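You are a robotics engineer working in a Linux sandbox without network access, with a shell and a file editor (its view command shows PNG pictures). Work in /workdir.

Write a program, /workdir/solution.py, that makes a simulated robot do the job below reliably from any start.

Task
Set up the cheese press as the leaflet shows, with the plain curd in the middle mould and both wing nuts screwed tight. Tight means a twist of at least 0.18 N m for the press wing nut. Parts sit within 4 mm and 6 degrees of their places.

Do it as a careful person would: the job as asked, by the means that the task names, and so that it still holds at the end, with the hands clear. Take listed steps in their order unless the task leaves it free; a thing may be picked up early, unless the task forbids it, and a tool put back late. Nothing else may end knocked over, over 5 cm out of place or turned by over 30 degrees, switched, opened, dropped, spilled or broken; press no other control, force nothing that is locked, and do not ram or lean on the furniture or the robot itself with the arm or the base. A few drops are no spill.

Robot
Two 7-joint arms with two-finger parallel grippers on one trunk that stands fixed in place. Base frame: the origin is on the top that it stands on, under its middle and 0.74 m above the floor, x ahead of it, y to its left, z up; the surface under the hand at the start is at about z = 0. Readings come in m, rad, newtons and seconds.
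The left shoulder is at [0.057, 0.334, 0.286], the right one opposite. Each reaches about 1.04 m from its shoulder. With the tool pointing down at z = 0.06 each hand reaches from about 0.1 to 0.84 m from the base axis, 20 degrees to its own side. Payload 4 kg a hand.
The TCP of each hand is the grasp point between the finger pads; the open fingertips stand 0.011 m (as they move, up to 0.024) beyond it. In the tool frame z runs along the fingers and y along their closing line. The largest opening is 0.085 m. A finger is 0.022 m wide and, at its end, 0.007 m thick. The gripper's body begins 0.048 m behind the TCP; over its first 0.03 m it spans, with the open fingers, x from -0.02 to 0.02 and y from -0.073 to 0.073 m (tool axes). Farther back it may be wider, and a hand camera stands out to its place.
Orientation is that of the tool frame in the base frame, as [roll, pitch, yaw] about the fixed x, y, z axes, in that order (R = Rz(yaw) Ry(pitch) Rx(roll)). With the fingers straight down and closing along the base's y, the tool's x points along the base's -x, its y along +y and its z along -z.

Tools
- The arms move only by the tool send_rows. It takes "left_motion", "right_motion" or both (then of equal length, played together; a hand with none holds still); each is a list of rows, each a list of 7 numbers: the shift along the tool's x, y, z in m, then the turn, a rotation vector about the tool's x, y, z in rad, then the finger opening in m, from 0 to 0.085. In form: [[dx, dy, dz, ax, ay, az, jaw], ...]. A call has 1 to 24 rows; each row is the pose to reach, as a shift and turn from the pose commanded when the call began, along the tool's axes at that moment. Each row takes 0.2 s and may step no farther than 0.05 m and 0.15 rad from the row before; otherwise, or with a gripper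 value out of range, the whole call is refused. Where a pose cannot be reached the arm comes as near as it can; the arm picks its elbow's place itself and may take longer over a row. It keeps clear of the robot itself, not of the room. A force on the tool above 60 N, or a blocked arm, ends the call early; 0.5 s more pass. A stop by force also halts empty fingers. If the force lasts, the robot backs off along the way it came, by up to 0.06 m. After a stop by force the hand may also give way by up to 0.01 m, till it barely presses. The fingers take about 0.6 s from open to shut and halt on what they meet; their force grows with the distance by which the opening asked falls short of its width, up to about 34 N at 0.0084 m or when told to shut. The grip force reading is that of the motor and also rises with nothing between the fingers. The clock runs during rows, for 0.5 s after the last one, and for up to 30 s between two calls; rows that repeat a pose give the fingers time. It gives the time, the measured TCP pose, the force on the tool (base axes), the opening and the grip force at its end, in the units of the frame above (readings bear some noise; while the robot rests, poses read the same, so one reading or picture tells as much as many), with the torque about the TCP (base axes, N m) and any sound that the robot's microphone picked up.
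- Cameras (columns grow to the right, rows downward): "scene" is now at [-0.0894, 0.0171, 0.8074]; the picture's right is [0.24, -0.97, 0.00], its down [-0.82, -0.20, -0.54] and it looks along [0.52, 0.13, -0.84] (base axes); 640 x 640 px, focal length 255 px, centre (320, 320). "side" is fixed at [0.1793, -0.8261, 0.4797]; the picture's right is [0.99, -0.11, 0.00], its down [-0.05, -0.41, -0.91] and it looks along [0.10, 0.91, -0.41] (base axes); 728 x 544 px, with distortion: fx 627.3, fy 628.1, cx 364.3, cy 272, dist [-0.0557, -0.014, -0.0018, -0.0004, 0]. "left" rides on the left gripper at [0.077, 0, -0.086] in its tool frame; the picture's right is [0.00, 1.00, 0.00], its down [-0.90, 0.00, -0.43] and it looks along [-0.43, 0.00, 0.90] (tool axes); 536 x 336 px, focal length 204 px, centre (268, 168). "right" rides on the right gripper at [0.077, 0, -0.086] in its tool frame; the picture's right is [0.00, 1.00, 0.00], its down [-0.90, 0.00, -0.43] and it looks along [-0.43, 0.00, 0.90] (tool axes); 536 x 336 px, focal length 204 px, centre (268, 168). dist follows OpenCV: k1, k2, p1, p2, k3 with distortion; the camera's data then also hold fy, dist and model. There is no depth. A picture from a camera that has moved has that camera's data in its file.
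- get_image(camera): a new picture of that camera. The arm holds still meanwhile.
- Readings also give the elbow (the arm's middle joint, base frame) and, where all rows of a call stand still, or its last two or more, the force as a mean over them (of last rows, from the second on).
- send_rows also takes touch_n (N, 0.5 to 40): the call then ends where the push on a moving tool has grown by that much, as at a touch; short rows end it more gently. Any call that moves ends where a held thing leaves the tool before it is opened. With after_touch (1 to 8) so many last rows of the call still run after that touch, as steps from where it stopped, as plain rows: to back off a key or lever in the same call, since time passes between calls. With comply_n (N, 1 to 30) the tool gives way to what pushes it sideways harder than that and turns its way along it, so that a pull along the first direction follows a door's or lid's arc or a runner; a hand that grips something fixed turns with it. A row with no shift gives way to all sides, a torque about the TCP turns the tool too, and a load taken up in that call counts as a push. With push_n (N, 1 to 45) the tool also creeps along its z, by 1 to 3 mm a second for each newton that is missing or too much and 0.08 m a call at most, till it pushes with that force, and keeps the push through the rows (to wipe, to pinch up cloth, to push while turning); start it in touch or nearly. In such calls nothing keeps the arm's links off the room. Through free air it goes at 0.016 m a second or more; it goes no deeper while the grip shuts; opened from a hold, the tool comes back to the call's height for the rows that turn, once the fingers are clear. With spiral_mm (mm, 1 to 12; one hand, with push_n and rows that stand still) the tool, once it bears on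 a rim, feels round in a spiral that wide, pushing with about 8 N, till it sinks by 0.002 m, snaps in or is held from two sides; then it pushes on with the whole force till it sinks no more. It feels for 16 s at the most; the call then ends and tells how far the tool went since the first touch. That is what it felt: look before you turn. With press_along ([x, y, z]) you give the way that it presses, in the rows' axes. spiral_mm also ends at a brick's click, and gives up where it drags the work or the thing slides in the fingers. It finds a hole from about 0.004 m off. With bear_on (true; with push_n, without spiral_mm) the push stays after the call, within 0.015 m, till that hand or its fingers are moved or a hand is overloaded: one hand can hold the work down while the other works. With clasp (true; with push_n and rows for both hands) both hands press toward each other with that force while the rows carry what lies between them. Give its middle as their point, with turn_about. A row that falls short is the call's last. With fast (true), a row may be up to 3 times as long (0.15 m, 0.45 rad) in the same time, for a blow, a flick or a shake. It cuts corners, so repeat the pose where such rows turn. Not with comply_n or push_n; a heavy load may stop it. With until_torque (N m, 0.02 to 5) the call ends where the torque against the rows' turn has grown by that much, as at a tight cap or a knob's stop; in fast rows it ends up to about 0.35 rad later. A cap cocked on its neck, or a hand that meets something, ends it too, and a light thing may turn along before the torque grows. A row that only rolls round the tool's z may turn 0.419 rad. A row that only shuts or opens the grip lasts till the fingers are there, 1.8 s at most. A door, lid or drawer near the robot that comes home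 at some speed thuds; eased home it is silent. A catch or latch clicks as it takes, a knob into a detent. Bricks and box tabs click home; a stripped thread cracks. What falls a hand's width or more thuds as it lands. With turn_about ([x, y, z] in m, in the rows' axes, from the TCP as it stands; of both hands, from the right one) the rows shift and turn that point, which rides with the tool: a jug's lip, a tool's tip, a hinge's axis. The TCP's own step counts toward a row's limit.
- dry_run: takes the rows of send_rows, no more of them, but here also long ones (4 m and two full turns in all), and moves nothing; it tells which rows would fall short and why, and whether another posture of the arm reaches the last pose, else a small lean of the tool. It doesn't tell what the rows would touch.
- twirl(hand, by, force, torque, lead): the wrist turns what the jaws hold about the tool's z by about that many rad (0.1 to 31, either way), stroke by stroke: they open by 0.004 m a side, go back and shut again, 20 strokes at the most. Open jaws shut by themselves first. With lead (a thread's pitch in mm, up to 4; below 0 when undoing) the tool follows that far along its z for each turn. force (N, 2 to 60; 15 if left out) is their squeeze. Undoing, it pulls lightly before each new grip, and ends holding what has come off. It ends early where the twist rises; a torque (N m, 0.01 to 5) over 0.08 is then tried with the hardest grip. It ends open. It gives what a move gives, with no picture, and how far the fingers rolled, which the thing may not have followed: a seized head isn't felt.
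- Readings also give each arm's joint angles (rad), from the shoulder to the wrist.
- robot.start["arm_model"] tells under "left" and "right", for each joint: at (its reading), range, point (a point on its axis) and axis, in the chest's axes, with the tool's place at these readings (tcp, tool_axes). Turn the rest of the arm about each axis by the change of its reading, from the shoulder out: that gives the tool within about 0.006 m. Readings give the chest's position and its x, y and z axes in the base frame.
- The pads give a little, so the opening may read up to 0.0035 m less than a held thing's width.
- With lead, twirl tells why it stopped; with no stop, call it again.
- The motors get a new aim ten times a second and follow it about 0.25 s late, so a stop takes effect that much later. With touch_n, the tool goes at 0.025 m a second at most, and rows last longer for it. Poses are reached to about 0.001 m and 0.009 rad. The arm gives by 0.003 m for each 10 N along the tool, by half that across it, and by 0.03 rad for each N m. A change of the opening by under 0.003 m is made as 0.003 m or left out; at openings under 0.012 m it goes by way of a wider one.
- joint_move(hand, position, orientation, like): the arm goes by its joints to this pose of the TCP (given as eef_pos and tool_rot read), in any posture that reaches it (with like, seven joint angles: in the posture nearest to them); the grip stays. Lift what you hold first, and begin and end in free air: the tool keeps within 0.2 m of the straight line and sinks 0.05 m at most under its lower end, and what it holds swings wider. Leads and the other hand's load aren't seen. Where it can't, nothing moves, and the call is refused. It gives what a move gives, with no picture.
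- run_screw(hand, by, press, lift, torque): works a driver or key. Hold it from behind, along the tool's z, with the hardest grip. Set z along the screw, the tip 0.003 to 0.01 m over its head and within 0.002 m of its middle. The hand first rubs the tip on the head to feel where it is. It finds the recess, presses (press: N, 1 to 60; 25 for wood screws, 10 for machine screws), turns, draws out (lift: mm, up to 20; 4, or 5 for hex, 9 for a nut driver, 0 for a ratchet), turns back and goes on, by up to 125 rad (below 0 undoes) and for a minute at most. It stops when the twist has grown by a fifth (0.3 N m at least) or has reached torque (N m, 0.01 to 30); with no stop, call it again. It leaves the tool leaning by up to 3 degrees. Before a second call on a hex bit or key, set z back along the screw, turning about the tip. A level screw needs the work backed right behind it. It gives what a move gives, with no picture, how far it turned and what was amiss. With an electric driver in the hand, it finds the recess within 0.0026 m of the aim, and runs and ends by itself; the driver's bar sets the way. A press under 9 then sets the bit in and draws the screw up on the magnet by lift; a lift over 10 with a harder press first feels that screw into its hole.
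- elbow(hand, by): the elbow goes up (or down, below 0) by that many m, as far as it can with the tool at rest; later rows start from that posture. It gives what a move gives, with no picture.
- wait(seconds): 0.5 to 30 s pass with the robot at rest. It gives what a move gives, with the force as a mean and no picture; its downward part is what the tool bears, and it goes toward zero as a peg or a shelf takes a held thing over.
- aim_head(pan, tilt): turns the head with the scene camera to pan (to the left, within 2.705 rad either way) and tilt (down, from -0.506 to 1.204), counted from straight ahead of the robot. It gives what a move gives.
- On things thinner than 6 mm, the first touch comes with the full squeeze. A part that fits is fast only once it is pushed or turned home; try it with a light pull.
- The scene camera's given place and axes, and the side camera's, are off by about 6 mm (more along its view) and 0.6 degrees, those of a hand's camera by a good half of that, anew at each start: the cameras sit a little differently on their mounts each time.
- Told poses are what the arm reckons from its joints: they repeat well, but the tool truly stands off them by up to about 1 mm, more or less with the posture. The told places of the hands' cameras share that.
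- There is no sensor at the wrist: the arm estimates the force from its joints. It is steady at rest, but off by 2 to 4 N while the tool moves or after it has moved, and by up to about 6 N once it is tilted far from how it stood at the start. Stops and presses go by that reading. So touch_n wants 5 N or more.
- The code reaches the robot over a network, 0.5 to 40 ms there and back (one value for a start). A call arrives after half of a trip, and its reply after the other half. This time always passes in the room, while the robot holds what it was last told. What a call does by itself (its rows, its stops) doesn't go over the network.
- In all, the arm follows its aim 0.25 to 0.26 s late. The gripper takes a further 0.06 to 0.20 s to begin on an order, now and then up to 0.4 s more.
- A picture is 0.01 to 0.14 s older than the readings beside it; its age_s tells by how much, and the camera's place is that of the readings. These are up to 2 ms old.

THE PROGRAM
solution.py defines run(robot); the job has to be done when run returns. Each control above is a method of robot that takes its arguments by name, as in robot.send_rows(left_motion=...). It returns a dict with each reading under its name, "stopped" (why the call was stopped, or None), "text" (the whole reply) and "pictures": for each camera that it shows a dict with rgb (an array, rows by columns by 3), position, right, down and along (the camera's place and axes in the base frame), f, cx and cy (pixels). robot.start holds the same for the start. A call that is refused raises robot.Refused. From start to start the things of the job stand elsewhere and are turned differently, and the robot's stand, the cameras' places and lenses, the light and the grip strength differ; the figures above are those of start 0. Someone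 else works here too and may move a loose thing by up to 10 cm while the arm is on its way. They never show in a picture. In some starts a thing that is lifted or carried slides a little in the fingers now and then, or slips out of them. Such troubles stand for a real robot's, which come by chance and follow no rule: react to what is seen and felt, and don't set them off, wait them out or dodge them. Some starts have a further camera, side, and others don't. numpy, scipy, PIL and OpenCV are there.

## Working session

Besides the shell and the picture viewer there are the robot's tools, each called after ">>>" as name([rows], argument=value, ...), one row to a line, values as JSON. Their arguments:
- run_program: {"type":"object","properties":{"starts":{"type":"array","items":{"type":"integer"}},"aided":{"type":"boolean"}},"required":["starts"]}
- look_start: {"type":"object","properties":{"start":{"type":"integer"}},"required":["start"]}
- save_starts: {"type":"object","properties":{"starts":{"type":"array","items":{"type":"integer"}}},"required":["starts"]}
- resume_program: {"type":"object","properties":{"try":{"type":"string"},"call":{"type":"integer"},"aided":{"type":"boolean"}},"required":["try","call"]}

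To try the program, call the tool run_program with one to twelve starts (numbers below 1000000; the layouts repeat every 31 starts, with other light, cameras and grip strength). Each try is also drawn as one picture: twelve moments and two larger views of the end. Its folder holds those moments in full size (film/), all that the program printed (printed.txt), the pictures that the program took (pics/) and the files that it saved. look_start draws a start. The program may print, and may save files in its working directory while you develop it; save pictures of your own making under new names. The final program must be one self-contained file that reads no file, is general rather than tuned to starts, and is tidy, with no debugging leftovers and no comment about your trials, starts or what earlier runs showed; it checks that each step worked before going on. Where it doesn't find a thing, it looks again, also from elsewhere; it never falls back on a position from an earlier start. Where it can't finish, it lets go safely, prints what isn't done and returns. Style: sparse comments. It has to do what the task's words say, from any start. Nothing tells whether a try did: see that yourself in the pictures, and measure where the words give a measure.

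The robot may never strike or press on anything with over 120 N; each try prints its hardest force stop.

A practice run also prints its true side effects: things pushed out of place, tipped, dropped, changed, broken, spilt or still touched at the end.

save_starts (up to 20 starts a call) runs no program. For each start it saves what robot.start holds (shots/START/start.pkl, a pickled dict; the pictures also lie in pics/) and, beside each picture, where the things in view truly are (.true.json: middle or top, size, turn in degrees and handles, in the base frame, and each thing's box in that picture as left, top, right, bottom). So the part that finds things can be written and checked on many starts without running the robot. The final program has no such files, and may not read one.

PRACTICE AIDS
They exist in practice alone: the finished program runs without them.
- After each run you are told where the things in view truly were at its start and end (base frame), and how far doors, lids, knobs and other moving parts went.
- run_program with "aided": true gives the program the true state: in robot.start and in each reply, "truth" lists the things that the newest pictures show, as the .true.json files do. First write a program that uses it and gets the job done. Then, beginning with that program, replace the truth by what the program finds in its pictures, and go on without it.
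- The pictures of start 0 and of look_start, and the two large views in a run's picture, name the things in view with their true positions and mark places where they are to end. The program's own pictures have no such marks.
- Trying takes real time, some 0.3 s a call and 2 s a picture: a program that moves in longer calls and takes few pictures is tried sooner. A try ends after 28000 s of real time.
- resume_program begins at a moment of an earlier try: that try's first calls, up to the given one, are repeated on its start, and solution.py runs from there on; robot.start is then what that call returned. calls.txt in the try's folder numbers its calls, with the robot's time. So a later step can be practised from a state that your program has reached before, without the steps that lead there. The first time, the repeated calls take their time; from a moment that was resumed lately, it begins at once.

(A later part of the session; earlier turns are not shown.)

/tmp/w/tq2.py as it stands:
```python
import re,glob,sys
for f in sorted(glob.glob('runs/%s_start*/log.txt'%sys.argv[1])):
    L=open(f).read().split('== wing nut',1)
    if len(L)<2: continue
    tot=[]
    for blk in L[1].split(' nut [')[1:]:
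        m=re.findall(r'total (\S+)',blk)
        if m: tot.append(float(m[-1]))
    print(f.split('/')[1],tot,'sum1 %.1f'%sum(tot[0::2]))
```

>>> resume_program(try="051_start3055", call=100)

```text
start 3055: the program ran to its end; ended at 616 s after 257 calls; force stops 0; side effects: none; picture: runs/057_start3055/film.png
truly, at the start (base frame, m): cheese press foot middle [0.38, 0.1, 0.088], turned -90.0 degrees; whey pan middle [0.495, 0.375, 0.014], turned -90.0 degrees; draining plate middle [0.405, 0.39, 0.016], turned -90.0 degrees; cheese mould middle [0.495, -0.11, 0.03], turned -90.0 degrees; chilli curd middle [0.427, -0.205, 0.021], turned -70.0 degrees; cheese follower middle [0.335, -0.11, 0.024], turned -90.0 degrees; cheese mould middle [0.495, -0.195, 0.03], turned -90.0 degrees; plain curd middle [0.424, -0.307, 0.021], turned 113.0 degrees; cheese follower middle [0.157, -0.041, 0.016], turned -38.0 degrees; cheese mould middle [0.504, -0.346, 0.026], turned 161.0 degrees; herb curd middle [0.474, 0.05, 0.021], turned 8.0 degrees; cheese follower middle [0.346, -0.315, 0.024], turned -34.0 degrees; wooden press bar middle [0.312, 0.37, 0.025], turned -90.0 degrees; red press bar middle [0.252, 0.37, 0.022], turned -90.0 degrees; press spring middle [0.242, 0.146, 0.02], turned -146.0 degrees; brass press washer middle [0.255, -0.096, 0.017], turned -90.0 degrees
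truly, at the end (base frame, m): cheese press foot middle [0.38, 0.1, 0.088], turned -90.0 degrees; whey pan middle [0.38, 0.1, 0.038], turned -90.0 degrees; draining plate middle [0.379, 0.1, 0.044], turned -90.0 degrees; cheese mould middle [0.495, -0.11, 0.03], turned -90.0 degrees; chilli curd middle [0.427, -0.205, 0.021], turned -70.0 degrees; cheese follower middle [0.335, -0.11, 0.024], turned -90.0 degrees; cheese mould middle [0.495, -0.195, 0.03], turned -90.0 degrees; plain curd middle [0.424, -0.307, 0.021], turned 113.0 degrees; cheese follower middle [0.157, -0.041, 0.016], turned -38.0 degrees; cheese mould middle [0.504, -0.346, 0.026], turned 161.0 degrees; herb curd middle [0.474, 0.05, 0.021], turned 8.0 degrees; cheese follower middle [0.346, -0.315, 0.024], turned -34.0 degrees; wooden press bar middle [0.312, 0.37, 0.025], turned -90.0 degrees; red press bar middle [0.252, 0.37, 0.022], turned -90.0 degrees; press spring middle [0.242, 0.146, 0.02], turned -146.0 degrees; brass press washer middle [0.255, -0.096, 0.017], turned -90.0 degrees
```

```bash
cd /workdir; grep -v "steady\|settle\|coarse" $(ls -d runs/*_start3055 | tail -1)/log.txt | cut -c1-150 | head -100
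```

```text
  82 == draining plate [0. 0. 4.]
  89   seen draining plate 0.53 moved [0.57 0.   3.85] z 10.8 tilt 0.2
  89   UPTURNED
  89   there 0.74 support 0.90
  90   shift cost 51.5 ('left', array([70.,  0., 12.]), '0', array([0.43, 0.47, 0.03]), '0')
  97   seen draining plate 0.53 moved [-0.57 -0.12  2.98] z 10.8 tilt 0.3
  97   UPTURNED
  97   there 0.66 support 0.85
  98   dry left hand would fall short: row 6, 7, 8, 9, 10 (row 6: joint 6, 7 at its end (1 is at the shoulder); short by 0.004 m and 0.646 rad; anothe
  99   shift cost 48.2 ('left', array([70., -0., 12.]), '0', array([0.43, 0.47, 0.05]), '0')
 100   slide left cost 49.6 lean 0 jaw 4 [364.81 391.38  48.57] [-0.05 70.    0.  ]
 104   slid True [ 0.99 -0.08 -0.57] [ 0.3 70.2  0.2] [2.3 0.  8.1] w 3.2
 106    stop stopped in row 1 (left hand): the held thing left the tool; the commanded pose is now the measured one [-0.2  1.6  2.1] [-0.3   0.03  0.0
 119   seen draining plate 0.58 moved [-0.6  -0.41  2.  ] z 10.2 tilt 0.7
 119   UPTURNED
 119   there 0.82 support 0.88
 120   dry left hand would fall short: row 9, 10, 11, 13 (row 9: joint 4 at its end (1 is at the shoulder); short by 0.009 m and 1.606 rad; another po
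 121   dry left hand would fall short: row 9, 10, 11 (row 9: joint 4 at its end (1 is at the shoulder); short by 0.01 m and 1.588 rad; another posture
 122   turn over cost 12.8 left [0.37 0.56 0.03] [0.38 0.4  0.01] [45, 30, 65]
 125   dry left hand would fall short: row 2, 3, 4, 5 (row 2: joint 4 at its end (1 is at the shoulder); short by 0.002 m and 0.209 rad; another postu
 125   TROUBLE the draining plate is out of reach this way [(0.0665, 0.1), (0.0852, 0.1)]
 132    short [ 0.4   0.02 -0.45] [  3.12  -2.92 -60.73] [0.37 0.56 0.13] [-1.67  0.54 -0.94  2.53 -0.15 -0.29  0.9 ]
 141   seen draining plate 0.61 moved [-0.77  0.37  1.93] z 10.4 tilt 0.6
 141   UPTURNED
 141   there 0.83 support 0.88
 142   dry left hand would fall short: row 9, 10, 11, 13 (row 9: joint 4 at its end (1 is at the shoulder); short by 0.009 m and 1.606 rad; another po
 143   dry left hand would fall short: row 9, 10, 11, 13 (row 9: joint 4 at its end (1 is at the shoulder); short by 0.01 m and 1.553 rad; another pos
 144   dry left hand would fall short: row 12, 13, 14, 15, 16, 17 (row 12: joint 7 at its end (1 is at the shoulder); short by 0.007 m and 1.257 rad; 
 145   dry left hand would fall short: row 12, 13, 14, 15, 16, 17, 21, 22, 23 (row 12: joint 7 at its end (1 is at the shoulder); short by 0.007 m and
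 146   turn over cost 33.0 left [0.37 0.56 0.03] [0.38 0.4  0.01] [45, 30, 65]
 149   dry left hand would fall short: row 3, 4, 5, 6 (row 3: joint 6, 7 at its end (1 is at the shoulder); short by 0.004 m and 0.454 rad; another po
 149   TROUBLE the draining plate is out of reach this way [(0.0665, 0.0), (0.0852, 0.1)]
 162   seen draining plate 0.60 moved [-0.52  0.53  1.92] z 10.6 tilt 0.5
 162   UPTURNED
 162   there 0.80 support 0.88
 163   dry left hand would fall short: row 9, 10, 11, 13 (row 9: joint 4 at its end (1 is at the shoulder); short by 0.009 m and 1.606 rad; another po
 164   dry left hand would fall short: row 9, 10, 11, 13 (row 9: joint 4 at its end (1 is at the shoulder); short by 0.01 m and 1.588 rad; another pos
 165   shift cost 15.4 ('left', array([66., -0., 10.]), '35', array([0.43, 0.53, 0.03]), '35')
 176   seen draining plate 0.54 moved [-0.88 -0.15  2.58] z 10.9 tilt 0.4
 176   UPTURNED
 176   there 0.61 support 0.78
 177   shift cost 15.6 ('left', array([65., -0.,  9.]), '35', array([0.43, 0.52, 0.03]), '35')
 183   there 0.45 support 0.81
 185   grip 52.8 [ 0.23 -0.64 -0.08] F 21.2 jaw 47.5
 192   set down [0.43 0.45 0.02]
 199   seen draining plate 0.61 moved [-0.41  0.53  2.01] z 10.7 tilt 0.9
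 199   UPTURNED
 199   there 0.83 support 0.88
 200   dry left hand would fall short: row 9, 10, 11 (row 9: joint 4 at its end (1 is at the shoulder); short by 0.008 m and 1.449 rad; another postur
 201   dry left hand would fall short: row 9, 10, 11 (row 9: joint 4 at its end (1 is at the shoulder); short by 0.007 m and 1.396 rad; another postur
 202   turn over cost 14.4 left [0.43 0.54 0.03] [0.38 0.4  0.01] [35, 40, 75]
 208   there 0.83 support 0.90
 210   grip 53.2 [ 0.22 -0.25 -0.19] F 20.7 jaw 47.5
 217   stood [ 0.4   0.22 -1.46] [ 1.6  0.6 -0.3]
 218   leaned [ 0.32 -0.21  0.04] [ 3.2  3.8 -2.8]
 229   foot 0.78 0.77 [-0.07 -0.17 -0.  ] 0.02
 230   dry left hand would fall short: row 5, 6, 7 (row 5: joint 6, 7 at its end (1 is at the shoulder); short by 0.022 m and 1.518 rad; another postu
 231   dry left hand would fall short: row 6, 7 (row 6: joint 6, 7 at its end (1 is at the shoulder); short by 0.016 m and 1.204 rad; another posture 
 232   dry left hand would fall short: row 6, 7 (row 6: joint 6, 7 at its end (1 is at the shoulder); short by 0.02 m and 1.449 rad; another posture o
 233   dry left hand would fall short: row 5, 6 (row 5: joint 6, 7 at its end (1 is at the shoulder); short by 0.029 m and 1.693 rad; another posture 
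 242   retraced [('draining plate', array([380.49, 438.84,  14.7 ]), 0, -91, 0.76), ('draining plate', array([380.53, 439.03,  14.8 ]), 1, 89, 0.78)]
 243   plan left cost 5.0 lean 1 [0.38 0.44 0.03] [ 0.63  2.21  0.45 -1.91]
 249   seen draining plate 0.78 moved [ 0.27 -0.55 -0.06] z 6.7 tilt 0.7
 249   there 0.68 support 0.79
 254   there 0.65 support 0.77
 256   grip 52.8 [-0.44 -0.4   0.09] F 21.1 jaw 47.5
 259    stop stopped in row 11 (left hand): the held thing left the tool; the commanded pose is now the measured one [0.5 2.1 1.2] [-0.39  0.1   0.07]
 263   TROUBLE stopped in row 11 (left hand): the held thing left the tool; the commanded pose is now the measured one [(0.0464, 0.0), (0.0852, 0.1)]
 279   foot 0.80 0.79 [ 0.06 -0.45 -0.  ] -0.04
 280   dry left hand would fall short: row 5, 6, 7 (row 5: joint 6, 7 at its end (1 is at the shoulder); short by 0.014 m and 1.274 rad; another postu
 281   dry left hand would fall short: row 5, 6, 7 (row 5: joint 6, 7 at its end (1 is at the shoulder); short by 0.012 m and 1.082 rad; another postu
 282   dry left hand would fall short: row 6, 7 (row 6: joint 6, 7 at its end (1 is at the shoulder); short by 0.007 m and 0.716 rad; another posture 
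 283   dry left hand would fall short: row 5, 6, 7 (row 5: joint 6, 7 at its end (1 is at the shoulder); short by 0.011 m and 1.274 rad; another postu
 284   dry left hand would fall short: row 5, 6, 7 (row 5: joint 6, 7 at its end (1 is at the shoulder); short by 0.01 m and 1.082 rad; another postur
 291   retraced [('draining plate', array([397.95, 315.71,  28.4 ]), 7, 28, 0.68), ('draining plate', array([395.41, 314.55,  29.17]), 1, 29, 0.69)]
 292   dry left hand would fall short: row 9 (row 9: joint 6, 7 at its end (1 is at the shoulder); short by 0.011 m and 0.052 rad; another posture of 
 293   plan left cost 2.1 lean 1 [0.4  0.31 0.05] [ 0.6   2.2   0.5  -1.19]
 299   seen draining plate 0.68 moved [2.65 1.19 0.  ] z 21.2 tilt 7.0
 299   there 0.68 support 0.81
 304   there 0.62 support 0.80
 306   grip 53.2 [0.6  0.37 0.15] F 21.0 jaw 47.5
 312   in hand 0.76 0.77 [ 0.3  -0.06  0.07 -0.22] [0.28 0.13 0.78 0.27] w 53.2
 315   in hand 0.75 0.76 [ 0.47 -0.12 -0.08 -0.62] [ 0.58 -0.12 -0.05 -0.79] w 53.2
 319   in hand 0.75 0.75 [ 0.34 -0.12 -0.1  -0.41] [0.14 0.11 0.81 0.5 ] w 53.2
 319   seat [-0.36  0.79 -1.43] -0.01 support [0.81 0.77 0.  ]
 331   enter False [-0.38 -0.17  2.18] depth 7.0 release 2.5 [ 1.  -0.3  2.3]
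 331   down [-0.38 -0.17  2.18] [ 1.  -0.3  2.3]
 339   placed [-0.61 -0.33  0.46] yaw 0.17 tilt 1.1 judge 0.68
 339 == mould [66.  0. 12.]
 339 end t 616.3
```

```bash
cd /workdir; mkdir -p dev_058; cp dev/p*.py dev/x_dev.py dev_058/; ./mk dev/x_dev.py; grep -n "^RESUME" solution.py
```

```text
2196 solution.py
2128:RESUME = None
```

>>> run_program(starts=[3056,3057,3058,3059,3060,3061,3062,3063,3064,3065,3066,3067])

```text
start 3056: the program ran to its end; ended at 1796 s after 1271 calls; force stops 0; side effects: none; picture: runs/058_start3056/film.png
truly, at the start (base frame, m): cheese press foot middle [0.38, 0.05, 0.088], turned -90.0 degrees; whey pan middle [0.495, 0.325, 0.014], turned -90.0 degrees; draining plate middle [0.397, 0.378, 0.016], turned -86.0 degrees; cheese mould middle [0.495, -0.16, 0.03], turned -90.0 degrees; chilli curd middle [0.415, -0.245, 0.021], turned -90.0 degrees; cheese follower middle [0.354, -0.163, 0.024], turned -24.0 degrees; cheese mould middle [0.495, -0.245, 0.03], turned -90.0 degrees; plain curd middle [0.389, -0.36, 0.021], turned -177.0 degrees; cheese follower middle [0.335, -0.245, 0.024], turned -90.0 degrees; cheese mould middle [0.512, -0.315, 0.03], turned 177.0 degrees; herb curd middle [0.479, 0.028, 0.021], turned -83.0 degrees; cheese follower middle [0.322, -0.333, 0.024], turned 123.0 degrees; wooden press bar middle [0.312, 0.32, 0.025], turned -90.0 degrees; red press bar middle [0.252, 0.32, 0.022], turned -90.0 degrees; press spring middle [0.202, -0.043, 0.012], turned -121.0 degrees; brass press washer middle [0.255, -0.146, 0.017], turned -90.0 degrees
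truly, at the end (base frame, m): cheese press foot middle [0.38, 0.05, 0.088], turned -90.0 degrees; whey pan middle [0.38, 0.051, 0.037], turned -90.0 degrees; draining plate middle [0.38, 0.053, 0.043], turned -90.0 degrees; cheese mould middle [0.38, 0.119, 0.069], turned -60.0 degrees; chilli curd middle [0.38, 0.12, 0.065], turned -79.0 degrees; cheese follower middle [0.38, 0.119, 0.094], turned 6.0 degrees; cheese mould middle [0.38, 0.052, 0.069], turned -45.0 degrees; plain curd middle [0.38, 0.054, 0.064], turned -149.0 degrees; cheese follower middle [0.381, 0.053, 0.093], turned -60.0 degrees; cheese mould middle [0.38, -0.014, 0.069], turned -156.0 degrees; herb curd middle [0.38, -0.015, 0.064], turned -79.0 degrees; cheese follower middle [0.381, -0.014, 0.093], turned 107.0 degrees; wooden press bar middle [0.381, 0.05, 0.116], turned -90.0 degrees; red press bar middle [0.38, 0.051, 0.151], turned -90.0 degrees; press spring middle [0.379, -0.078, 0.135], turned -177.0 degrees; brass press washer middle [0.381, 0.179, 0.158], turned -46.0 degrees

start 3057: the program ran to its end; ended at 838 s after 572 calls; force stops 0; side effects: none; picture: runs/058_start3057/film.png
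truly, at the start (base frame, m): cheese press foot middle [0.33, 0.0, 0.088], turned -90.0 degrees; whey pan middle [0.445, 0.275, 0.014], turned -90.0 degrees; draining plate middle [0.355, 0.29, 0.016], turned -90.0 degrees; cheese mould middle [0.439, -0.171, 0.03], turned -134.0 degrees; chilli curd middle [0.365, -0.295, 0.021], turned -90.0 degrees; cheese follower middle [0.36, -0.223, 0.024], turned 68.0 degrees; cheese mould middle [0.445, -0.295, 0.03], turned -90.0 degrees; plain curd middle [0.295, -0.416, 0.021], turned 124.0 degrees; cheese follower middle [0.085, -0.238, 0.016], turned 32.0 degrees; cheese mould middle [0.469, -0.4, 0.03], turned 40.0 degrees; herb curd middle [0.439, -0.038, 0.021], turned -78.0 degrees; cheese follower middle [0.097, -0.156, 0.016], turned 134.0 degrees; wooden press bar middle [0.141, 0.301, 0.007], turned -89.0 degrees; red press bar middle [0.202, 0.27, 0.022], turned -90.0 degrees; press spring middle [0.199, -0.073, 0.02], turned 130.0 degrees; brass press washer middle [0.205, -0.196, 0.017], turned -90.0 degrees
truly, at the end (base frame, m): cheese press foot middle [0.33, 0.0, 0.088], turned -90.0 degrees; whey pan middle [0.33, 0.0, 0.038], turned -90.0 degrees; draining plate middle [0.331, 0.001, 0.044], turned -90.0 degrees; cheese mould middle [0.331, 0.067, 0.07], turned -104.0 degrees; chilli curd middle [0.33, 0.068, 0.065], turned -79.0 degrees; cheese follower middle [0.331, 0.067, 0.094], turned 98.0 degrees; cheese mould middle [0.33, 0.002, 0.07], turned -45.0 degrees; plain curd middle [0.33, 0.002, 0.065], turned -177.0 degrees; cheese follower middle [0.331, -0.064, 0.094], turned 62.0 degrees; cheese mould middle [0.33, -0.065, 0.07], turned 85.0 degrees; herb curd middle [0.33, -0.065,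 0.065], turned -81.0 degrees; cheese follower middle [0.33, 0.002, 0.094], turned 136.0 degrees; wooden press bar middle [0.141, 0.301, 0.007], turned -89.0 degrees; red press bar middle [0.202, 0.27, 0.022], turned -90.0 degrees; press spring middle [0.199, -0.073, 0.02], turned 130.0 degrees; brass press washer middle [0.205, -0.196, 0.017], turned -90.0 degrees
Not finished: the wooden bar and the parts after it are not in place
The right hand is not withdrawn: the right hand fell short

start 3058: the program ran to its end; ended at 1831 s after 1249 calls; force stops 0; side effects: none; picture: runs/058_start3058/film.png
truly, at the start (base frame, m): cheese press foot middle [0.38, -0.05, 0.088], turned -90.0 degrees; whey pan middle [0.495, 0.225, 0.014], turned -90.0 degrees; draining plate middle [0.405, 0.24, 0.016], turned -90.0 degrees; cheese mould middle [0.488, -0.233, 0.03], turned -17.0 degrees; chilli curd middle [0.415, -0.345, 0.021], turned -90.0 degrees; cheese follower middle [0.335, -0.26, 0.024], turned -90.0 degrees; cheese mould middle [0.495, -0.345, 0.03], turned -90.0 degrees; plain curd middle [0.415, -0.43, 0.021], turned -90.0 degrees; cheese follower middle [0.337, -0.366, 0.024], turned -170.0 degrees; cheese mould middle [0.495, -0.43, 0.03], turned -90.0 degrees; herb curd middle [0.397, -0.273, 0.021], turned -92.0 degrees; cheese follower middle [0.324, -0.45, 0.024], turned -103.0 degrees; wooden press bar middle [0.298, 0.181, 0.025], turned -90.0 degrees; red press bar middle [0.252, 0.22, 0.022], turned -90.0 degrees; press spring middle [0.156, 0.006, 0.012], turned 21.0 degrees; brass press washer middle [0.255, -0.246, 0.017], turned -90.0 degrees
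truly, at the end (base frame, m): cheese press foot middle [0.38, -0.05, 0.088], turned -90.0 degrees; whey pan middle [0.379, -0.05, 0.037], turned -90.0 degrees; draining plate middle [0.38, -0.049, 0.043], turned -90.0 degrees; cheese mould middle [0.38, 0.017, 0.069], turned 13.0 degrees; chilli curd middle [0.38, 0.017, 0.065], turned -55.0 degrees; cheese follower middle [0.379, 0.017, 0.094], turned -60.0 degrees; cheese mould middle [0.38, -0.049, 0.069], turned -45.0 degrees; plain curd middle [0.38, -0.049, 0.064], turned -41.0 degrees; cheese follower middle [0.38, -0.049, 0.093], turned -125.0 degrees; cheese mould middle [0.38, -0.116, 0.069], turned -45.0 degrees; herb curd middle [0.381, -0.117, 0.064], turned -81.0 degrees; cheese follower middle [0.381, -0.116, 0.093], turned -75.0 degrees; wooden press bar middle [0.381, -0.05, 0.116], turned -90.0 degrees; red press bar middle [0.381, -0.05, 0.151], turned -90.0 degrees; press spring middle [0.38, -0.177, 0.135], turned -25.0 degrees; brass press washer middle [0.381, 0.078, 0.158], turned -76.0 degrees

start 3059: the program ran to its end; ended at 1611 s after 1140 calls; force stops 0; side effects: none; picture: runs/058_start3059/film.png
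truly, at the start (base frame, m): cheese press foot middle [0.38, 0.0, 0.088], turned -90.0 degrees; whey pan middle [0.495, 0.275, 0.014], turned -90.0 degrees; draining plate middle [0.405, 0.29, 0.016], turned -90.0 degrees; cheese mould middle [0.482, -0.175, 0.03], turned -79.0 degrees; chilli curd middle [0.419, -0.321, 0.021], turned -55.0 degrees; cheese follower middle [0.348, -0.229, 0.024], turned -102.0 degrees; cheese mould middle [0.495, -0.295, 0.03], turned -90.0 degrees; plain curd middle [0.392, -0.422, 0.021], turned 161.0 degrees; cheese follower middle [0.108, -0.185, 0.016], turned 87.0 degrees; cheese mould middle [0.498, -0.402, 0.03], turned -75.0 degrees; herb curd middle [0.486, 0.005, 0.021], turned 58.0 degrees; cheese follower middle [0.254, -0.44, 0.021], turned 76.0 degrees; wooden press bar middle [0.312, 0.27, 0.025], turned -90.0 degrees; red press bar middle [0.252, 0.27, 0.022], turned -90.0 degrees; press spring middle [0.258, -0.071, 0.02], turned 80.0 degrees; brass press washer middle [0.255, -0.196, 0.017], turned -90.0 degrees
truly, at the end (base frame, m): cheese press foot middle [0.38, 0.0, 0.088], turned -90.0 degrees; whey pan middle [0.38, -0.001, 0.037], turned -90.0 degrees; draining plate middle [0.379, 0.001, 0.043], turned -90.0 degrees; cheese mould middle [0.379, 0.067, 0.069], turned -51.0 degrees; chilli curd middle [0.379, 0.068, 0.065], turned -27.0 degrees; cheese follower middle [0.379, 0.067, 0.094], turned -72.0 degrees; cheese mould middle [0.379, 0.001, 0.069], turned -46.0 degrees; plain curd middle [0.378, 0.001, 0.064], turned -152.0 degrees; cheese follower middle [0.379, 0.001, 0.093], turned 132.0 degrees; cheese mould middle [0.378, -0.065, 0.069], turned -30.0 degrees; herb curd middle [0.377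, -0.064, 0.064], turned 53.0 degrees; cheese follower middle [0.378, -0.065, 0.093], turned 136.0 degrees; wooden press bar middle [0.381, 0.0, 0.116], turned -90.0 degrees; red press bar middle [0.381, 0.0, 0.151], turned -90.0 degrees; press spring middle [0.38, -0.127, 0.135], turned 68.0 degrees; brass press washer middle [0.381, 0.128, 0.158], turned -60.0 degrees

start 3060: the program ran to its end; ended at 1776 s after 1201 calls; force stops 0; side effects: none; picture: runs/058_start3060/film.png
truly, at the start (base frame, m): cheese press foot middle [0.38, 0.1, 0.088], turned -90.0 degrees; whey pan middle [0.495, 0.375, 0.014], turned -90.0 degrees; draining plate middle [0.405, 0.39, 0.016], turned -90.0 degrees; cheese mould middle [0.487, -0.097, 0.03], turned -41.0 degrees; chilli curd middle [0.415, -0.195, 0.021], turned -90.0 degrees; cheese follower middle [0.335, -0.11, 0.024], turned -90.0 degrees; cheese mould middle [0.495, -0.195, 0.03], turned -90.0 degrees; plain curd middle [0.404, -0.264, 0.021], turned 53.0 degrees; cheese follower middle [0.318, -0.213, 0.024], turned -166.0 degrees; cheese mould middle [0.495, -0.28, 0.03], turned -90.0 degrees; herb curd middle [0.415, -0.11, 0.021], turned -90.0 degrees; cheese follower middle [0.335, -0.28, 0.024], turned -90.0 degrees; wooden press bar middle [0.312, 0.37, 0.025], turned -90.0 degrees; red press bar middle [0.252, 0.37, 0.022], turned -90.0 degrees; press spring middle [0.149, 0.093, 0.012], turned -119.0 degrees; brass press washer middle [0.255, -0.096, 0.017], turned -90.0 degrees
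truly, at the end (base frame, m): cheese press foot middle [0.38, 0.1, 0.088], turned -90.0 degrees; whey pan middle [0.38, 0.1, 0.037], turned -90.0 degrees; draining plate middle [0.379, 0.1, 0.043], turned -91.0 degrees; cheese mould middle [0.379, 0.166, 0.069], turned -57.0 degrees; chilli curd middle [0.381, 0.166, 0.065], turned -79.0 degrees; cheese follower middle [0.378, 0.166, 0.093], turned -60.0 degrees; cheese mould middle [0.378, 0.1, 0.069], turned -61.0 degrees; plain curd middle [0.378, 0.101, 0.064], turned 72.0 degrees; cheese follower middle [0.377, 0.1, 0.093], turned -137.0 degrees; cheese mould middle [0.378, 0.035, 0.069], turned -61.0 degrees; herb curd middle [0.378, 0.036, 0.064], turned -80.0 degrees; cheese follower middle [0.378, 0.035, 0.093], turned -91.0 degrees; wooden press bar middle [0.381, 0.101, 0.116], turned -90.0 degrees; red press bar middle [0.381, 0.1, 0.151], turned -90.0 degrees; press spring middle [0.381, -0.028, 0.135], turned -113.0 degrees; brass press washer middle [0.381, 0.229, 0.158], turned -45.0 degrees

start 3061: the program ran to its end; ended at 1997 s after 1377 calls; force stops 0; side effects: none; picture: runs/058_start3061/film.png
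truly, at the start (base frame, m): cheese press foot middle [0.33, 0.1, 0.088], turned -90.0 degrees; whey pan middle [0.445, 0.375, 0.014], turned -90.0 degrees; draining plate middle [0.355, 0.39, 0.016], turned -90.0 degrees; cheese mould middle [0.449, 0.076, 0.03], turned 167.0 degrees; chilli curd middle [0.365, -0.195, 0.021], turned -90.0 degrees; cheese follower middle [0.304, -0.104, 0.024], turned -105.0 degrees; cheese mould middle [0.445, -0.195, 0.03], turned -90.0 degrees; plain curd middle [0.31, -0.344, 0.017], turned 85.0 degrees; cheese follower middle [0.266, -0.181, 0.024], turned 176.0 degrees; cheese mould middle [0.461, -0.303, 0.03], turned -162.0 degrees; herb curd middle [0.432, -0.034, 0.021], turned -148.0 degrees; cheese follower middle [0.371, -0.291, 0.024], turned 99.0 degrees; wooden press bar middle [0.262, 0.37, 0.025], turned -90.0 degrees; red press bar middle [0.202, 0.37, 0.022], turned -90.0 degrees; press spring middle [0.184, 0.118, 0.02], turned 142.0 degrees; brass press washer middle [0.205, -0.096, 0.017], turned -90.0 degrees
truly, at the end (base frame, m): cheese press foot middle [0.33, 0.1, 0.088], turned -90.0 degrees; whey pan middle [0.331, 0.1, 0.037], turned 90.0 degrees; draining plate middle [0.331, 0.1, 0.043], turned -90.0 degrees; cheese mould middle [0.332, 0.033, 0.069], turned -165.0 degrees; chilli curd middle [0.331, 0.166, 0.065], turned -78.0 degrees; cheese follower middle [0.331, 0.166, 0.094], turned -90.0 degrees; cheese mould middle [0.33, 0.166, 0.069], turned -45.0 degrees; plain curd middle [0.332, 0.101, 0.064], turned 86.0 degrees; cheese follower middle [0.332, 0.1, 0.093], turned -168.0 degrees; cheese mould middle [0.332, 0.1, 0.069], turned -118.0 degrees; herb curd middle [0.331, 0.033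, 0.064], turned -145.0 degrees; cheese follower middle [0.332, 0.034, 0.093], turned 109.0 degrees; wooden press bar middle [0.33, 0.1, 0.116], turned -90.0 degrees; red press bar middle [0.33, 0.1, 0.151], turned -90.0 degrees; press spring middle [0.331, 0.228, 0.136], turned 174.0 degrees; brass press washer middle [0.331, 0.228, 0.158], turned -30.0 degrees

start 3062: the program ran to its end; ended at 2014 s after 1390 calls; force stops 0; side effects: none; picture: runs/058_start3062/film.png
truly, at the start (base frame, m): cheese press foot middle [0.38, 0.1, 0.088], turned -90.0 degrees; whey pan middle [0.495, 0.375, 0.014], turned -90.0 degrees; draining plate middle [0.405, 0.39, 0.016], turned -90.0 degrees; cheese mould middle [0.491, -0.072, 0.03], turned -97.0 degrees; chilli curd middle [0.371, -0.262, 0.021], turned -158.0 degrees; cheese follower middle [0.497, 0.016, 0.024], turned 8.0 degrees; cheese mould middle [0.486, -0.204, 0.03], turned -162.0 degrees; plain curd middle [0.394, -0.337, 0.019], turned -92.0 degrees; cheese follower middle [0.33, -0.337, 0.022], turned -71.0 degrees; cheese mould middle [0.526, -0.333, 0.027], turned 136.0 degrees; herb curd middle [0.4, -0.105, 0.021], turned -125.0 degrees; cheese follower middle [0.128, -0.145, 0.016], turned 154.0 degrees; wooden press bar middle [0.312, 0.37, 0.025], turned -90.0 degrees; red press bar middle [0.252, 0.37, 0.022], turned -90.0 degrees; press spring middle [0.151, 0.076, 0.012], turned 78.0 degrees; brass press washer middle [0.255, -0.096, 0.017], turned -90.0 degrees
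truly, at the end (base frame, m): cheese press foot middle [0.38, 0.1, 0.088], turned -90.0 degrees; whey pan middle [0.38, 0.1, 0.037], turned -90.0 degrees; draining plate middle [0.381, 0.102, 0.043], turned -90.0 degrees; cheese mould middle [0.38, 0.168, 0.069], turned -113.0 degrees; chilli curd middle [0.379, 0.168, 0.064], turned -147.0 degrees; cheese follower middle [0.379, 0.168, 0.093], turned 23.0 degrees; cheese mould middle [0.38, 0.102, 0.069], turned -132.0 degrees; plain curd middle [0.381, 0.102, 0.064], turned -63.0 degrees; cheese follower middle [0.38, 0.037, 0.093], turned -26.0 degrees; cheese mould middle [0.38, 0.036, 0.069], turned -176.0 degrees; herb curd middle [0.381, 0.035, 0.064], turned -123.0 degrees; cheese follower middle [0.38, 0.102, 0.093], turned -145.0 degrees; wooden press bar middle [0.38, 0.101, 0.116], turned -90.0 degrees; red press bar middle [0.38, 0.1, 0.151], turned -90.0 degrees; press spring middle [0.379, 0.228, 0.136], turned 67.0 degrees; brass press washer middle [0.381, 0.228, 0.158], turned -45.0 degrees

start 3063: the program ran to its end; ended at 1787 s after 1289 calls; force stops 0; side effects: none; picture: runs/058_start3063/film.png
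truly, at the start (base frame, m): cheese press foot middle [0.374, -0.062, 0.088], turned -90.0 degrees; whey pan middle [0.487, 0.214, 0.014], turned -90.0 degrees; draining plate middle [0.397, 0.228, 0.016], turned -90.0 degrees; cheese mould middle [0.482, -0.212, 0.03], turned 168.0 degrees; chilli curd middle [0.411, -0.357, 0.021], turned -90.0 degrees; cheese follower middle [0.33, -0.272, 0.024], turned -90.0 degrees; cheese mould middle [0.491, -0.356, 0.03], turned -90.0 degrees; plain curd middle [0.403, -0.489, 0.021], turned -100.0 degrees; cheese follower middle [0.331, -0.357, 0.024], turned -90.0 degrees; cheese mould middle [0.491, -0.441, 0.03], turned -90.0 degrees; herb curd middle [0.41, -0.272, 0.021], turned -90.0 degrees; cheese follower middle [0.305, -0.457, 0.024], turned 93.0 degrees; wooden press bar middle [0.304, 0.208, 0.025], turned -90.0 degrees; red press bar middle [0.244, 0.207, 0.022], turned -90.0 degrees; press spring middle [0.232, -0.028, 0.02], turned 40.0 degrees; brass press washer middle [0.25, -0.259, 0.017], turned -90.0 degrees
truly, at the end (base frame, m): cheese press foot middle [0.374, -0.062, 0.088], turned -90.0 degrees; whey pan middle [0.374, -0.062, 0.037], turned -90.0 degrees; draining plate middle [0.374, -0.061, 0.043], turned -89.0 degrees; cheese mould middle [0.374, 0.004, 0.069], turned -162.0 degrees; chilli curd middle [0.375, 0.004, 0.065], turned -78.0 degrees; cheese follower middle [0.374, 0.004, 0.094], turned -60.0 degrees; cheese mould middle [0.375, -0.128, 0.069], turned -90.0 degrees; plain curd middle [0.374, -0.06, 0.064], turned -47.0 degrees; cheese follower middle [0.376, -0.061, 0.093], turned -44.0 degrees; cheese mould middle [0.375, -0.061, 0.069], turned -59.0 degrees; herb curd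 middle [0.375, -0.127, 0.064], turned -79.0 degrees; cheese follower middle [0.375, -0.128, 0.093], turned 123.0 degrees; wooden press bar middle [0.374, -0.061, 0.116], turned -90.0 degrees; red press bar middle [0.375, -0.061, 0.151], turned -90.0 degrees; press spring middle [0.375, -0.189, 0.135], turned 11.0 degrees; brass press washer middle [0.374, 0.067, 0.158], turned -60.0 degrees

start 3064: the program ran to its end; ended at 1738 s after 1256 calls; force stops 0; side effects: none; picture: runs/058_start3064/film.png
truly, at the start (base frame, m): cheese press foot middle [0.38, 0.0, 0.088], turned -90.0 degrees; whey pan middle [0.495, 0.275, 0.014], turned -90.0 degrees; draining plate middle [0.405, 0.29, 0.016], turned -90.0 degrees; cheese mould middle [0.495, -0.21, 0.03], turned -90.0 degrees; chilli curd middle [0.359, -0.28, 0.021], turned -87.0 degrees; cheese follower middle [0.494, -0.074, 0.024], turned 130.0 degrees; cheese mould middle [0.495, -0.295, 0.03], turned -90.0 degrees; plain curd middle [0.404, -0.372, 0.021], turned 135.0 degrees; cheese follower middle [0.15, -0.212, 0.016], turned -55.0 degrees; cheese mould middle [0.495, -0.38, 0.03], turned -90.0 degrees; herb curd middle [0.365, -0.218, 0.021], turned -73.0 degrees; cheese follower middle [0.308, -0.42, 0.024], turned -157.0 degrees; wooden press bar middle [0.312, 0.27, 0.025], turned -90.0 degrees; red press bar middle [0.252, 0.27, 0.022], turned -90.0 degrees; press spring middle [0.239, 0.053, 0.02], turned -136.0 degrees; brass press washer middle [0.255, -0.196, 0.017], turned -90.0 degrees
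truly, at the end (base frame, m): cheese press foot middle [0.38, 0.0, 0.088], turned -90.0 degrees; whey pan middle [0.38, 0.0, 0.037], turned -90.0 degrees; draining plate middle [0.379, 0.001, 0.043], turned -90.0 degrees; cheese mould middle [0.379, 0.067, 0.069], turned -60.0 degrees; chilli curd middle [0.379, 0.068, 0.065], turned -73.0 degrees; cheese follower middle [0.379, 0.066, 0.093], turned 131.0 degrees; cheese mould middle [0.38, 0.001, 0.069], turned -45.0 degrees; plain curd middle [0.38, 0.0, 0.064], turned 162.0 degrees; cheese follower middle [0.379, 0.001, 0.093], turned -25.0 degrees; cheese mould middle [0.38, -0.064, 0.069], turned -45.0 degrees; herb curd middle [0.379, -0.064, 0.064], turned -75.0 degrees; cheese follower middle [0.379, -0.064, 0.093], turned -144.0 degrees; wooden press bar middle [0.381, 0.0, 0.116], turned -90.0 degrees; red press bar middle [0.381, 0.0, 0.151], turned -90.0 degrees; press spring middle [0.381, 0.127, 0.136], turned -112.0 degrees; brass press washer middle [0.381, 0.127, 0.158], turned -60.0 degrees

start 3065: the program ran to its end; ended at 1623 s after 1164 calls; force stops 0; side effects: none; picture: runs/058_start3065/film.png
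truly, at the start (base frame, m): cheese press foot middle [0.38, 0.05, 0.088], turned -90.0 degrees; whey pan middle [0.495, 0.325, 0.014], turned -90.0 degrees; draining plate middle [0.405, 0.34, 0.016], turned -90.0 degrees; cheese mould middle [0.495, -0.16, 0.03], turned -90.0 degrees; chilli curd middle [0.351, -0.266, 0.021], turned -6.0 degrees; cheese follower middle [0.488, 0.066, 0.024], turned 25.0 degrees; cheese mould middle [0.495, -0.245, 0.03], turned -90.0 degrees; plain curd middle [0.403, -0.354, 0.021], turned -15.0 degrees; cheese follower middle [0.093, -0.139, 0.016], turned -90.0 degrees; cheese mould middle [0.492, -0.347, 0.03], turned -93.0 degrees; herb curd middle [0.385, -0.163, 0.021], turned -5.0 degrees; cheese follower middle [0.313, -0.368, 0.024], turned 9.0 degrees; wooden press bar middle [0.312, 0.32, 0.025], turned -90.0 degrees; red press bar middle [0.252, 0.32, 0.022], turned -90.0 degrees; press spring middle [0.154, 0.076, 0.012], turned 127.0 degrees; brass press washer middle [0.255, -0.146, 0.017], turned -90.0 degrees
truly, at the end (base frame, m): cheese press foot middle [0.38, 0.05, 0.088], turned -90.0 degrees; whey pan middle [0.379, 0.05, 0.037], turned -90.0 degrees; draining plate middle [0.38, 0.05, 0.043], turned -90.0 degrees; cheese mould middle [0.379, 0.116, 0.069], turned -60.0 degrees; chilli curd middle [0.379, 0.117, 0.065], turned -7.0 degrees; cheese follower middle [0.38, 0.116, 0.093], turned 26.0 degrees; cheese mould middle [0.379, 0.05, 0.069], turned -45.0 degrees; plain curd middle [0.379, 0.05, 0.064], turned 15.0 degrees; cheese follower middle [0.379, 0.05, 0.093], turned -45.0 degrees; cheese mould middle [0.38, -0.017, 0.069], turned -48.0 degrees; herb curd middle [0.379, -0.017, 0.064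], turned -19.0 degrees; cheese follower middle [0.38, -0.016, 0.093], turned 9.0 degrees; wooden press bar middle [0.38, 0.05, 0.116], turned -90.0 degrees; red press bar middle [0.38, 0.05, 0.151], turned -90.0 degrees; press spring middle [0.381, 0.178, 0.135], turned 127.0 degrees; brass press washer middle [0.381, 0.178, 0.157], turned -45.0 degrees

start 3066: the program ran to its end; ended at 1913 s after 1355 calls; force stops 0; side effects: none; picture: runs/058_start3066/film.png
truly, at the start (base frame, m): cheese press foot middle [0.38, -0.05, 0.088], turned -90.0 degrees; whey pan middle [0.495, 0.225, 0.014], turned -90.0 degrees; draining plate middle [0.405, 0.24, 0.016], turned -90.0 degrees; cheese mould middle [0.5, -0.243, 0.03], turned -90.0 degrees; chilli curd middle [0.387, -0.354, 0.021], turned 120.0 degrees; cheese follower middle [0.351, -0.271, 0.024], turned 0.0 degrees; cheese mould middle [0.495, -0.345, 0.03], turned -90.0 degrees; plain curd middle [0.401, -0.484, 0.02], turned 94.0 degrees; cheese follower middle [0.172, -0.343, 0.016], turned 27.0 degrees; cheese mould middle [0.495, -0.43, 0.03], turned -90.0 degrees; herb curd middle [0.415, -0.26, 0.021], turned -90.0 degrees; cheese follower middle [0.335, -0.43, 0.024], turned -90.0 degrees; wooden press bar middle [0.312, 0.22, 0.025], turned -90.0 degrees; red press bar middle [0.252, 0.22, 0.022], turned -90.0 degrees; press spring middle [0.204, -0.029, 0.008], turned 89.0 degrees; brass press washer middle [0.255, -0.246, 0.017], turned -90.0 degrees
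truly, at the end (base frame, m): cheese press foot middle [0.38, -0.05, 0.088], turned -90.0 degrees; whey pan middle [0.379, -0.049, 0.037], turned -90.0 degrees; draining plate middle [0.379, -0.049, 0.043], turned -90.0 degrees; cheese mould middle [0.379, 0.018, 0.069], turned -60.0 degrees; chilli curd middle [0.377, 0.019, 0.065], turned 146.0 degrees; cheese follower middle [0.378, 0.017, 0.094], turned 30.0 degrees; cheese mould middle [0.379, -0.048, 0.069], turned -45.0 degrees; plain curd middle [0.379, -0.046, 0.064], turned -163.0 degrees; cheese follower middle [0.38, -0.047, 0.093], turned 56.0 degrees; cheese mould middle [0.379, -0.116, 0.069], turned -48.0 degrees; herb curd middle [0.38, -0.114, 0.064], turned -80.0 degrees; cheese follower middle [0.379, -0.116, 0.093], turned -60.0 degrees; wooden press bar middle [0.38, -0.051, 0.116], turned -90.0 degrees; red press bar middle [0.38, -0.051, 0.151], turned -90.0 degrees; press spring middle [0.38, -0.177, 0.135], turned -69.0 degrees; brass press washer middle [0.381, 0.078, 0.158], turned -60.0 degrees

start 3067: the program ran to its end; ended at 1617 s after 1161 calls; force stops 0; side effects: none; picture: runs/058_start3067/film.png
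truly, at the start (base frame, m): cheese press foot middle [0.38, 0.05, 0.088], turned -90.0 degrees; whey pan middle [0.495, 0.325, 0.014], turned -90.0 degrees; draining plate middle [0.405, 0.34, 0.016], turned -90.0 degrees; cheese mould middle [0.495, -0.16, 0.03], turned -90.0 degrees; chilli curd middle [0.415, -0.245, 0.021], turned -90.0 degrees; cheese follower middle [0.483, -0.029, 0.024], turned 153.0 degrees; cheese mould middle [0.495, -0.245, 0.03], turned -90.0 degrees; plain curd middle [0.424, -0.372, 0.021], turned -105.0 degrees; cheese follower middle [0.151, -0.141, 0.016], turned 57.0 degrees; cheese mould middle [0.495, -0.33, 0.03], turned -90.0 degrees; herb curd middle [0.405, -0.149, 0.021], turned -64.0 degrees; cheese follower middle [0.314, -0.347, 0.024], turned 64.0 degrees; wooden press bar middle [0.181, 0.266, 0.007], turned 93.0 degrees; red press bar middle [0.252, 0.32, 0.022], turned -90.0 degrees; press spring middle [0.255, 0.11, 0.02], turned -90.0 degrees; brass press washer middle [0.255, -0.146, 0.017], turned -90.0 degrees
truly, at the end (base frame, m): cheese press foot middle [0.38, 0.05, 0.088], turned -90.0 degrees; whey pan middle [0.381, 0.05, 0.037], turned -90.0 degrees; draining plate middle [0.38, 0.051, 0.043], turned -90.0 degrees; cheese mould middle [0.381, 0.117, 0.069], turned -61.0 degrees; chilli curd middle [0.381, 0.118, 0.065], turned -78.0 degrees; cheese follower middle [0.381, 0.117, 0.094], turned 153.0 degrees; cheese mould middle [0.381, 0.051, 0.069], turned -61.0 degrees; plain curd middle [0.381, 0.051, 0.064], turned -61.0 degrees; cheese follower middle [0.381, 0.051, 0.093], turned 102.0 degrees; cheese mould middle [0.379, -0.015, 0.069], turned -60.0 degrees; herb curd middle [0.38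, -0.016, 0.064], turned -64.0 degrees; cheese follower middle [0.38, -0.014, 0.093], turned 64.0 degrees; wooden press bar middle [0.38, 0.051, 0.116], turned 89.0 degrees; red press bar middle [0.381, 0.051, 0.151], turned -90.0 degrees; press spring middle [0.381, 0.178, 0.136], turned -68.0 degrees; brass press washer middle [0.381, 0.178, 0.158], turned -46.0 degrees
```

```bash
cd /workdir; ./py /tmp/w/tq2.py 058; for s in $(seq 3056 3067); do echo "$s: $(grep -c TROUBLE runs/058_start$s/log.txt) troubles; $(grep TROUBLE runs/058_start$s/log.txt | sed 's/.*TROUBLE//; s/\[(.*//; s/stopped in row.*left the tool.*/SLIP/' | cut -c1-50 | sort | uniq -c | tr '\n' ';' | tr -s ' ')"; done; grep -c Traceback runs/058_*/log.txt | grep -v ":0"
```

```text
058_start3056 [8.2, 11.3, 2.6, 0.1] sum1 10.8
058_start3058 [8.3, 11.2, 2.5, 0.2] sum1 10.8
058_start3059 [8.2, 11.1, 2.5, 0.1] sum1 10.7
058_start3060 [7.3, 11.5, 3.6, 0.2] sum1 10.9
058_start3061 [8.2, 11.2, 2.5, 0.2] sum1 10.7
058_start3062 [7.2, 11.5, 3.6, 0.2] sum1 10.8
058_start3063 [8.2, 11.2, 2.5, 0.2] sum1 10.7
058_start3064 [7.3, 11.3, 3.5, 0.2] sum1 10.8
058_start3065 [9.2, 10.9, 1.7, 0.2] sum1 10.9
058_start3066 [8.3, 11.1, 2.5, 0.1] sum1 10.8
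058_start3067 [8.2, 11.2, 2.6, 0.2] sum1 10.8
3056: 3 troubles;  1 SLIP; 1 the spring is out of reach this way ; 1 the spring lies otherwise than it seemed ;
3057: 24 troubles;  24 the right hand fell short ;
3058: 2 troubles;  1 SLIP; 1 the washer is out of reach this way ;
3059: 1 troubles;  1 the follower lies otherwise than it seemed ;
3060: 0 troubles; 
3061: 5 troubles;  1 SLIP; 1 the fingers met something beside the wing nut ; 1 the mould is no longer there ; 1 the whey pan has slid in the fingers ; 1 the wooden bar has slid in the fingers ;
3062: 5 troubles;  2 SLIP; 1 the spring is out of reach this way ; 1 the whey pan has slid in the fingers ; 1 the whey pan is no longer there ;
3063: 2 troubles;  1 SLIP; 1 the mould is no longer there ;
3064: 3 troubles;  1 SLIP; 1 the whey pan has slid in the fingers ; 1 the wooden bar has slid in the fingers ;
3065: 1 troubles;  1 the spring is out of reach this way ;
3066: 5 troubles;  1 SLIP; 1 the red bar has slid in the fingers ; 1 the right hand fell short ; 2 the spring lies otherwise than it seemed ;
3067: 1 troubles;  1 the spring lies otherwise than it seemed ;
```

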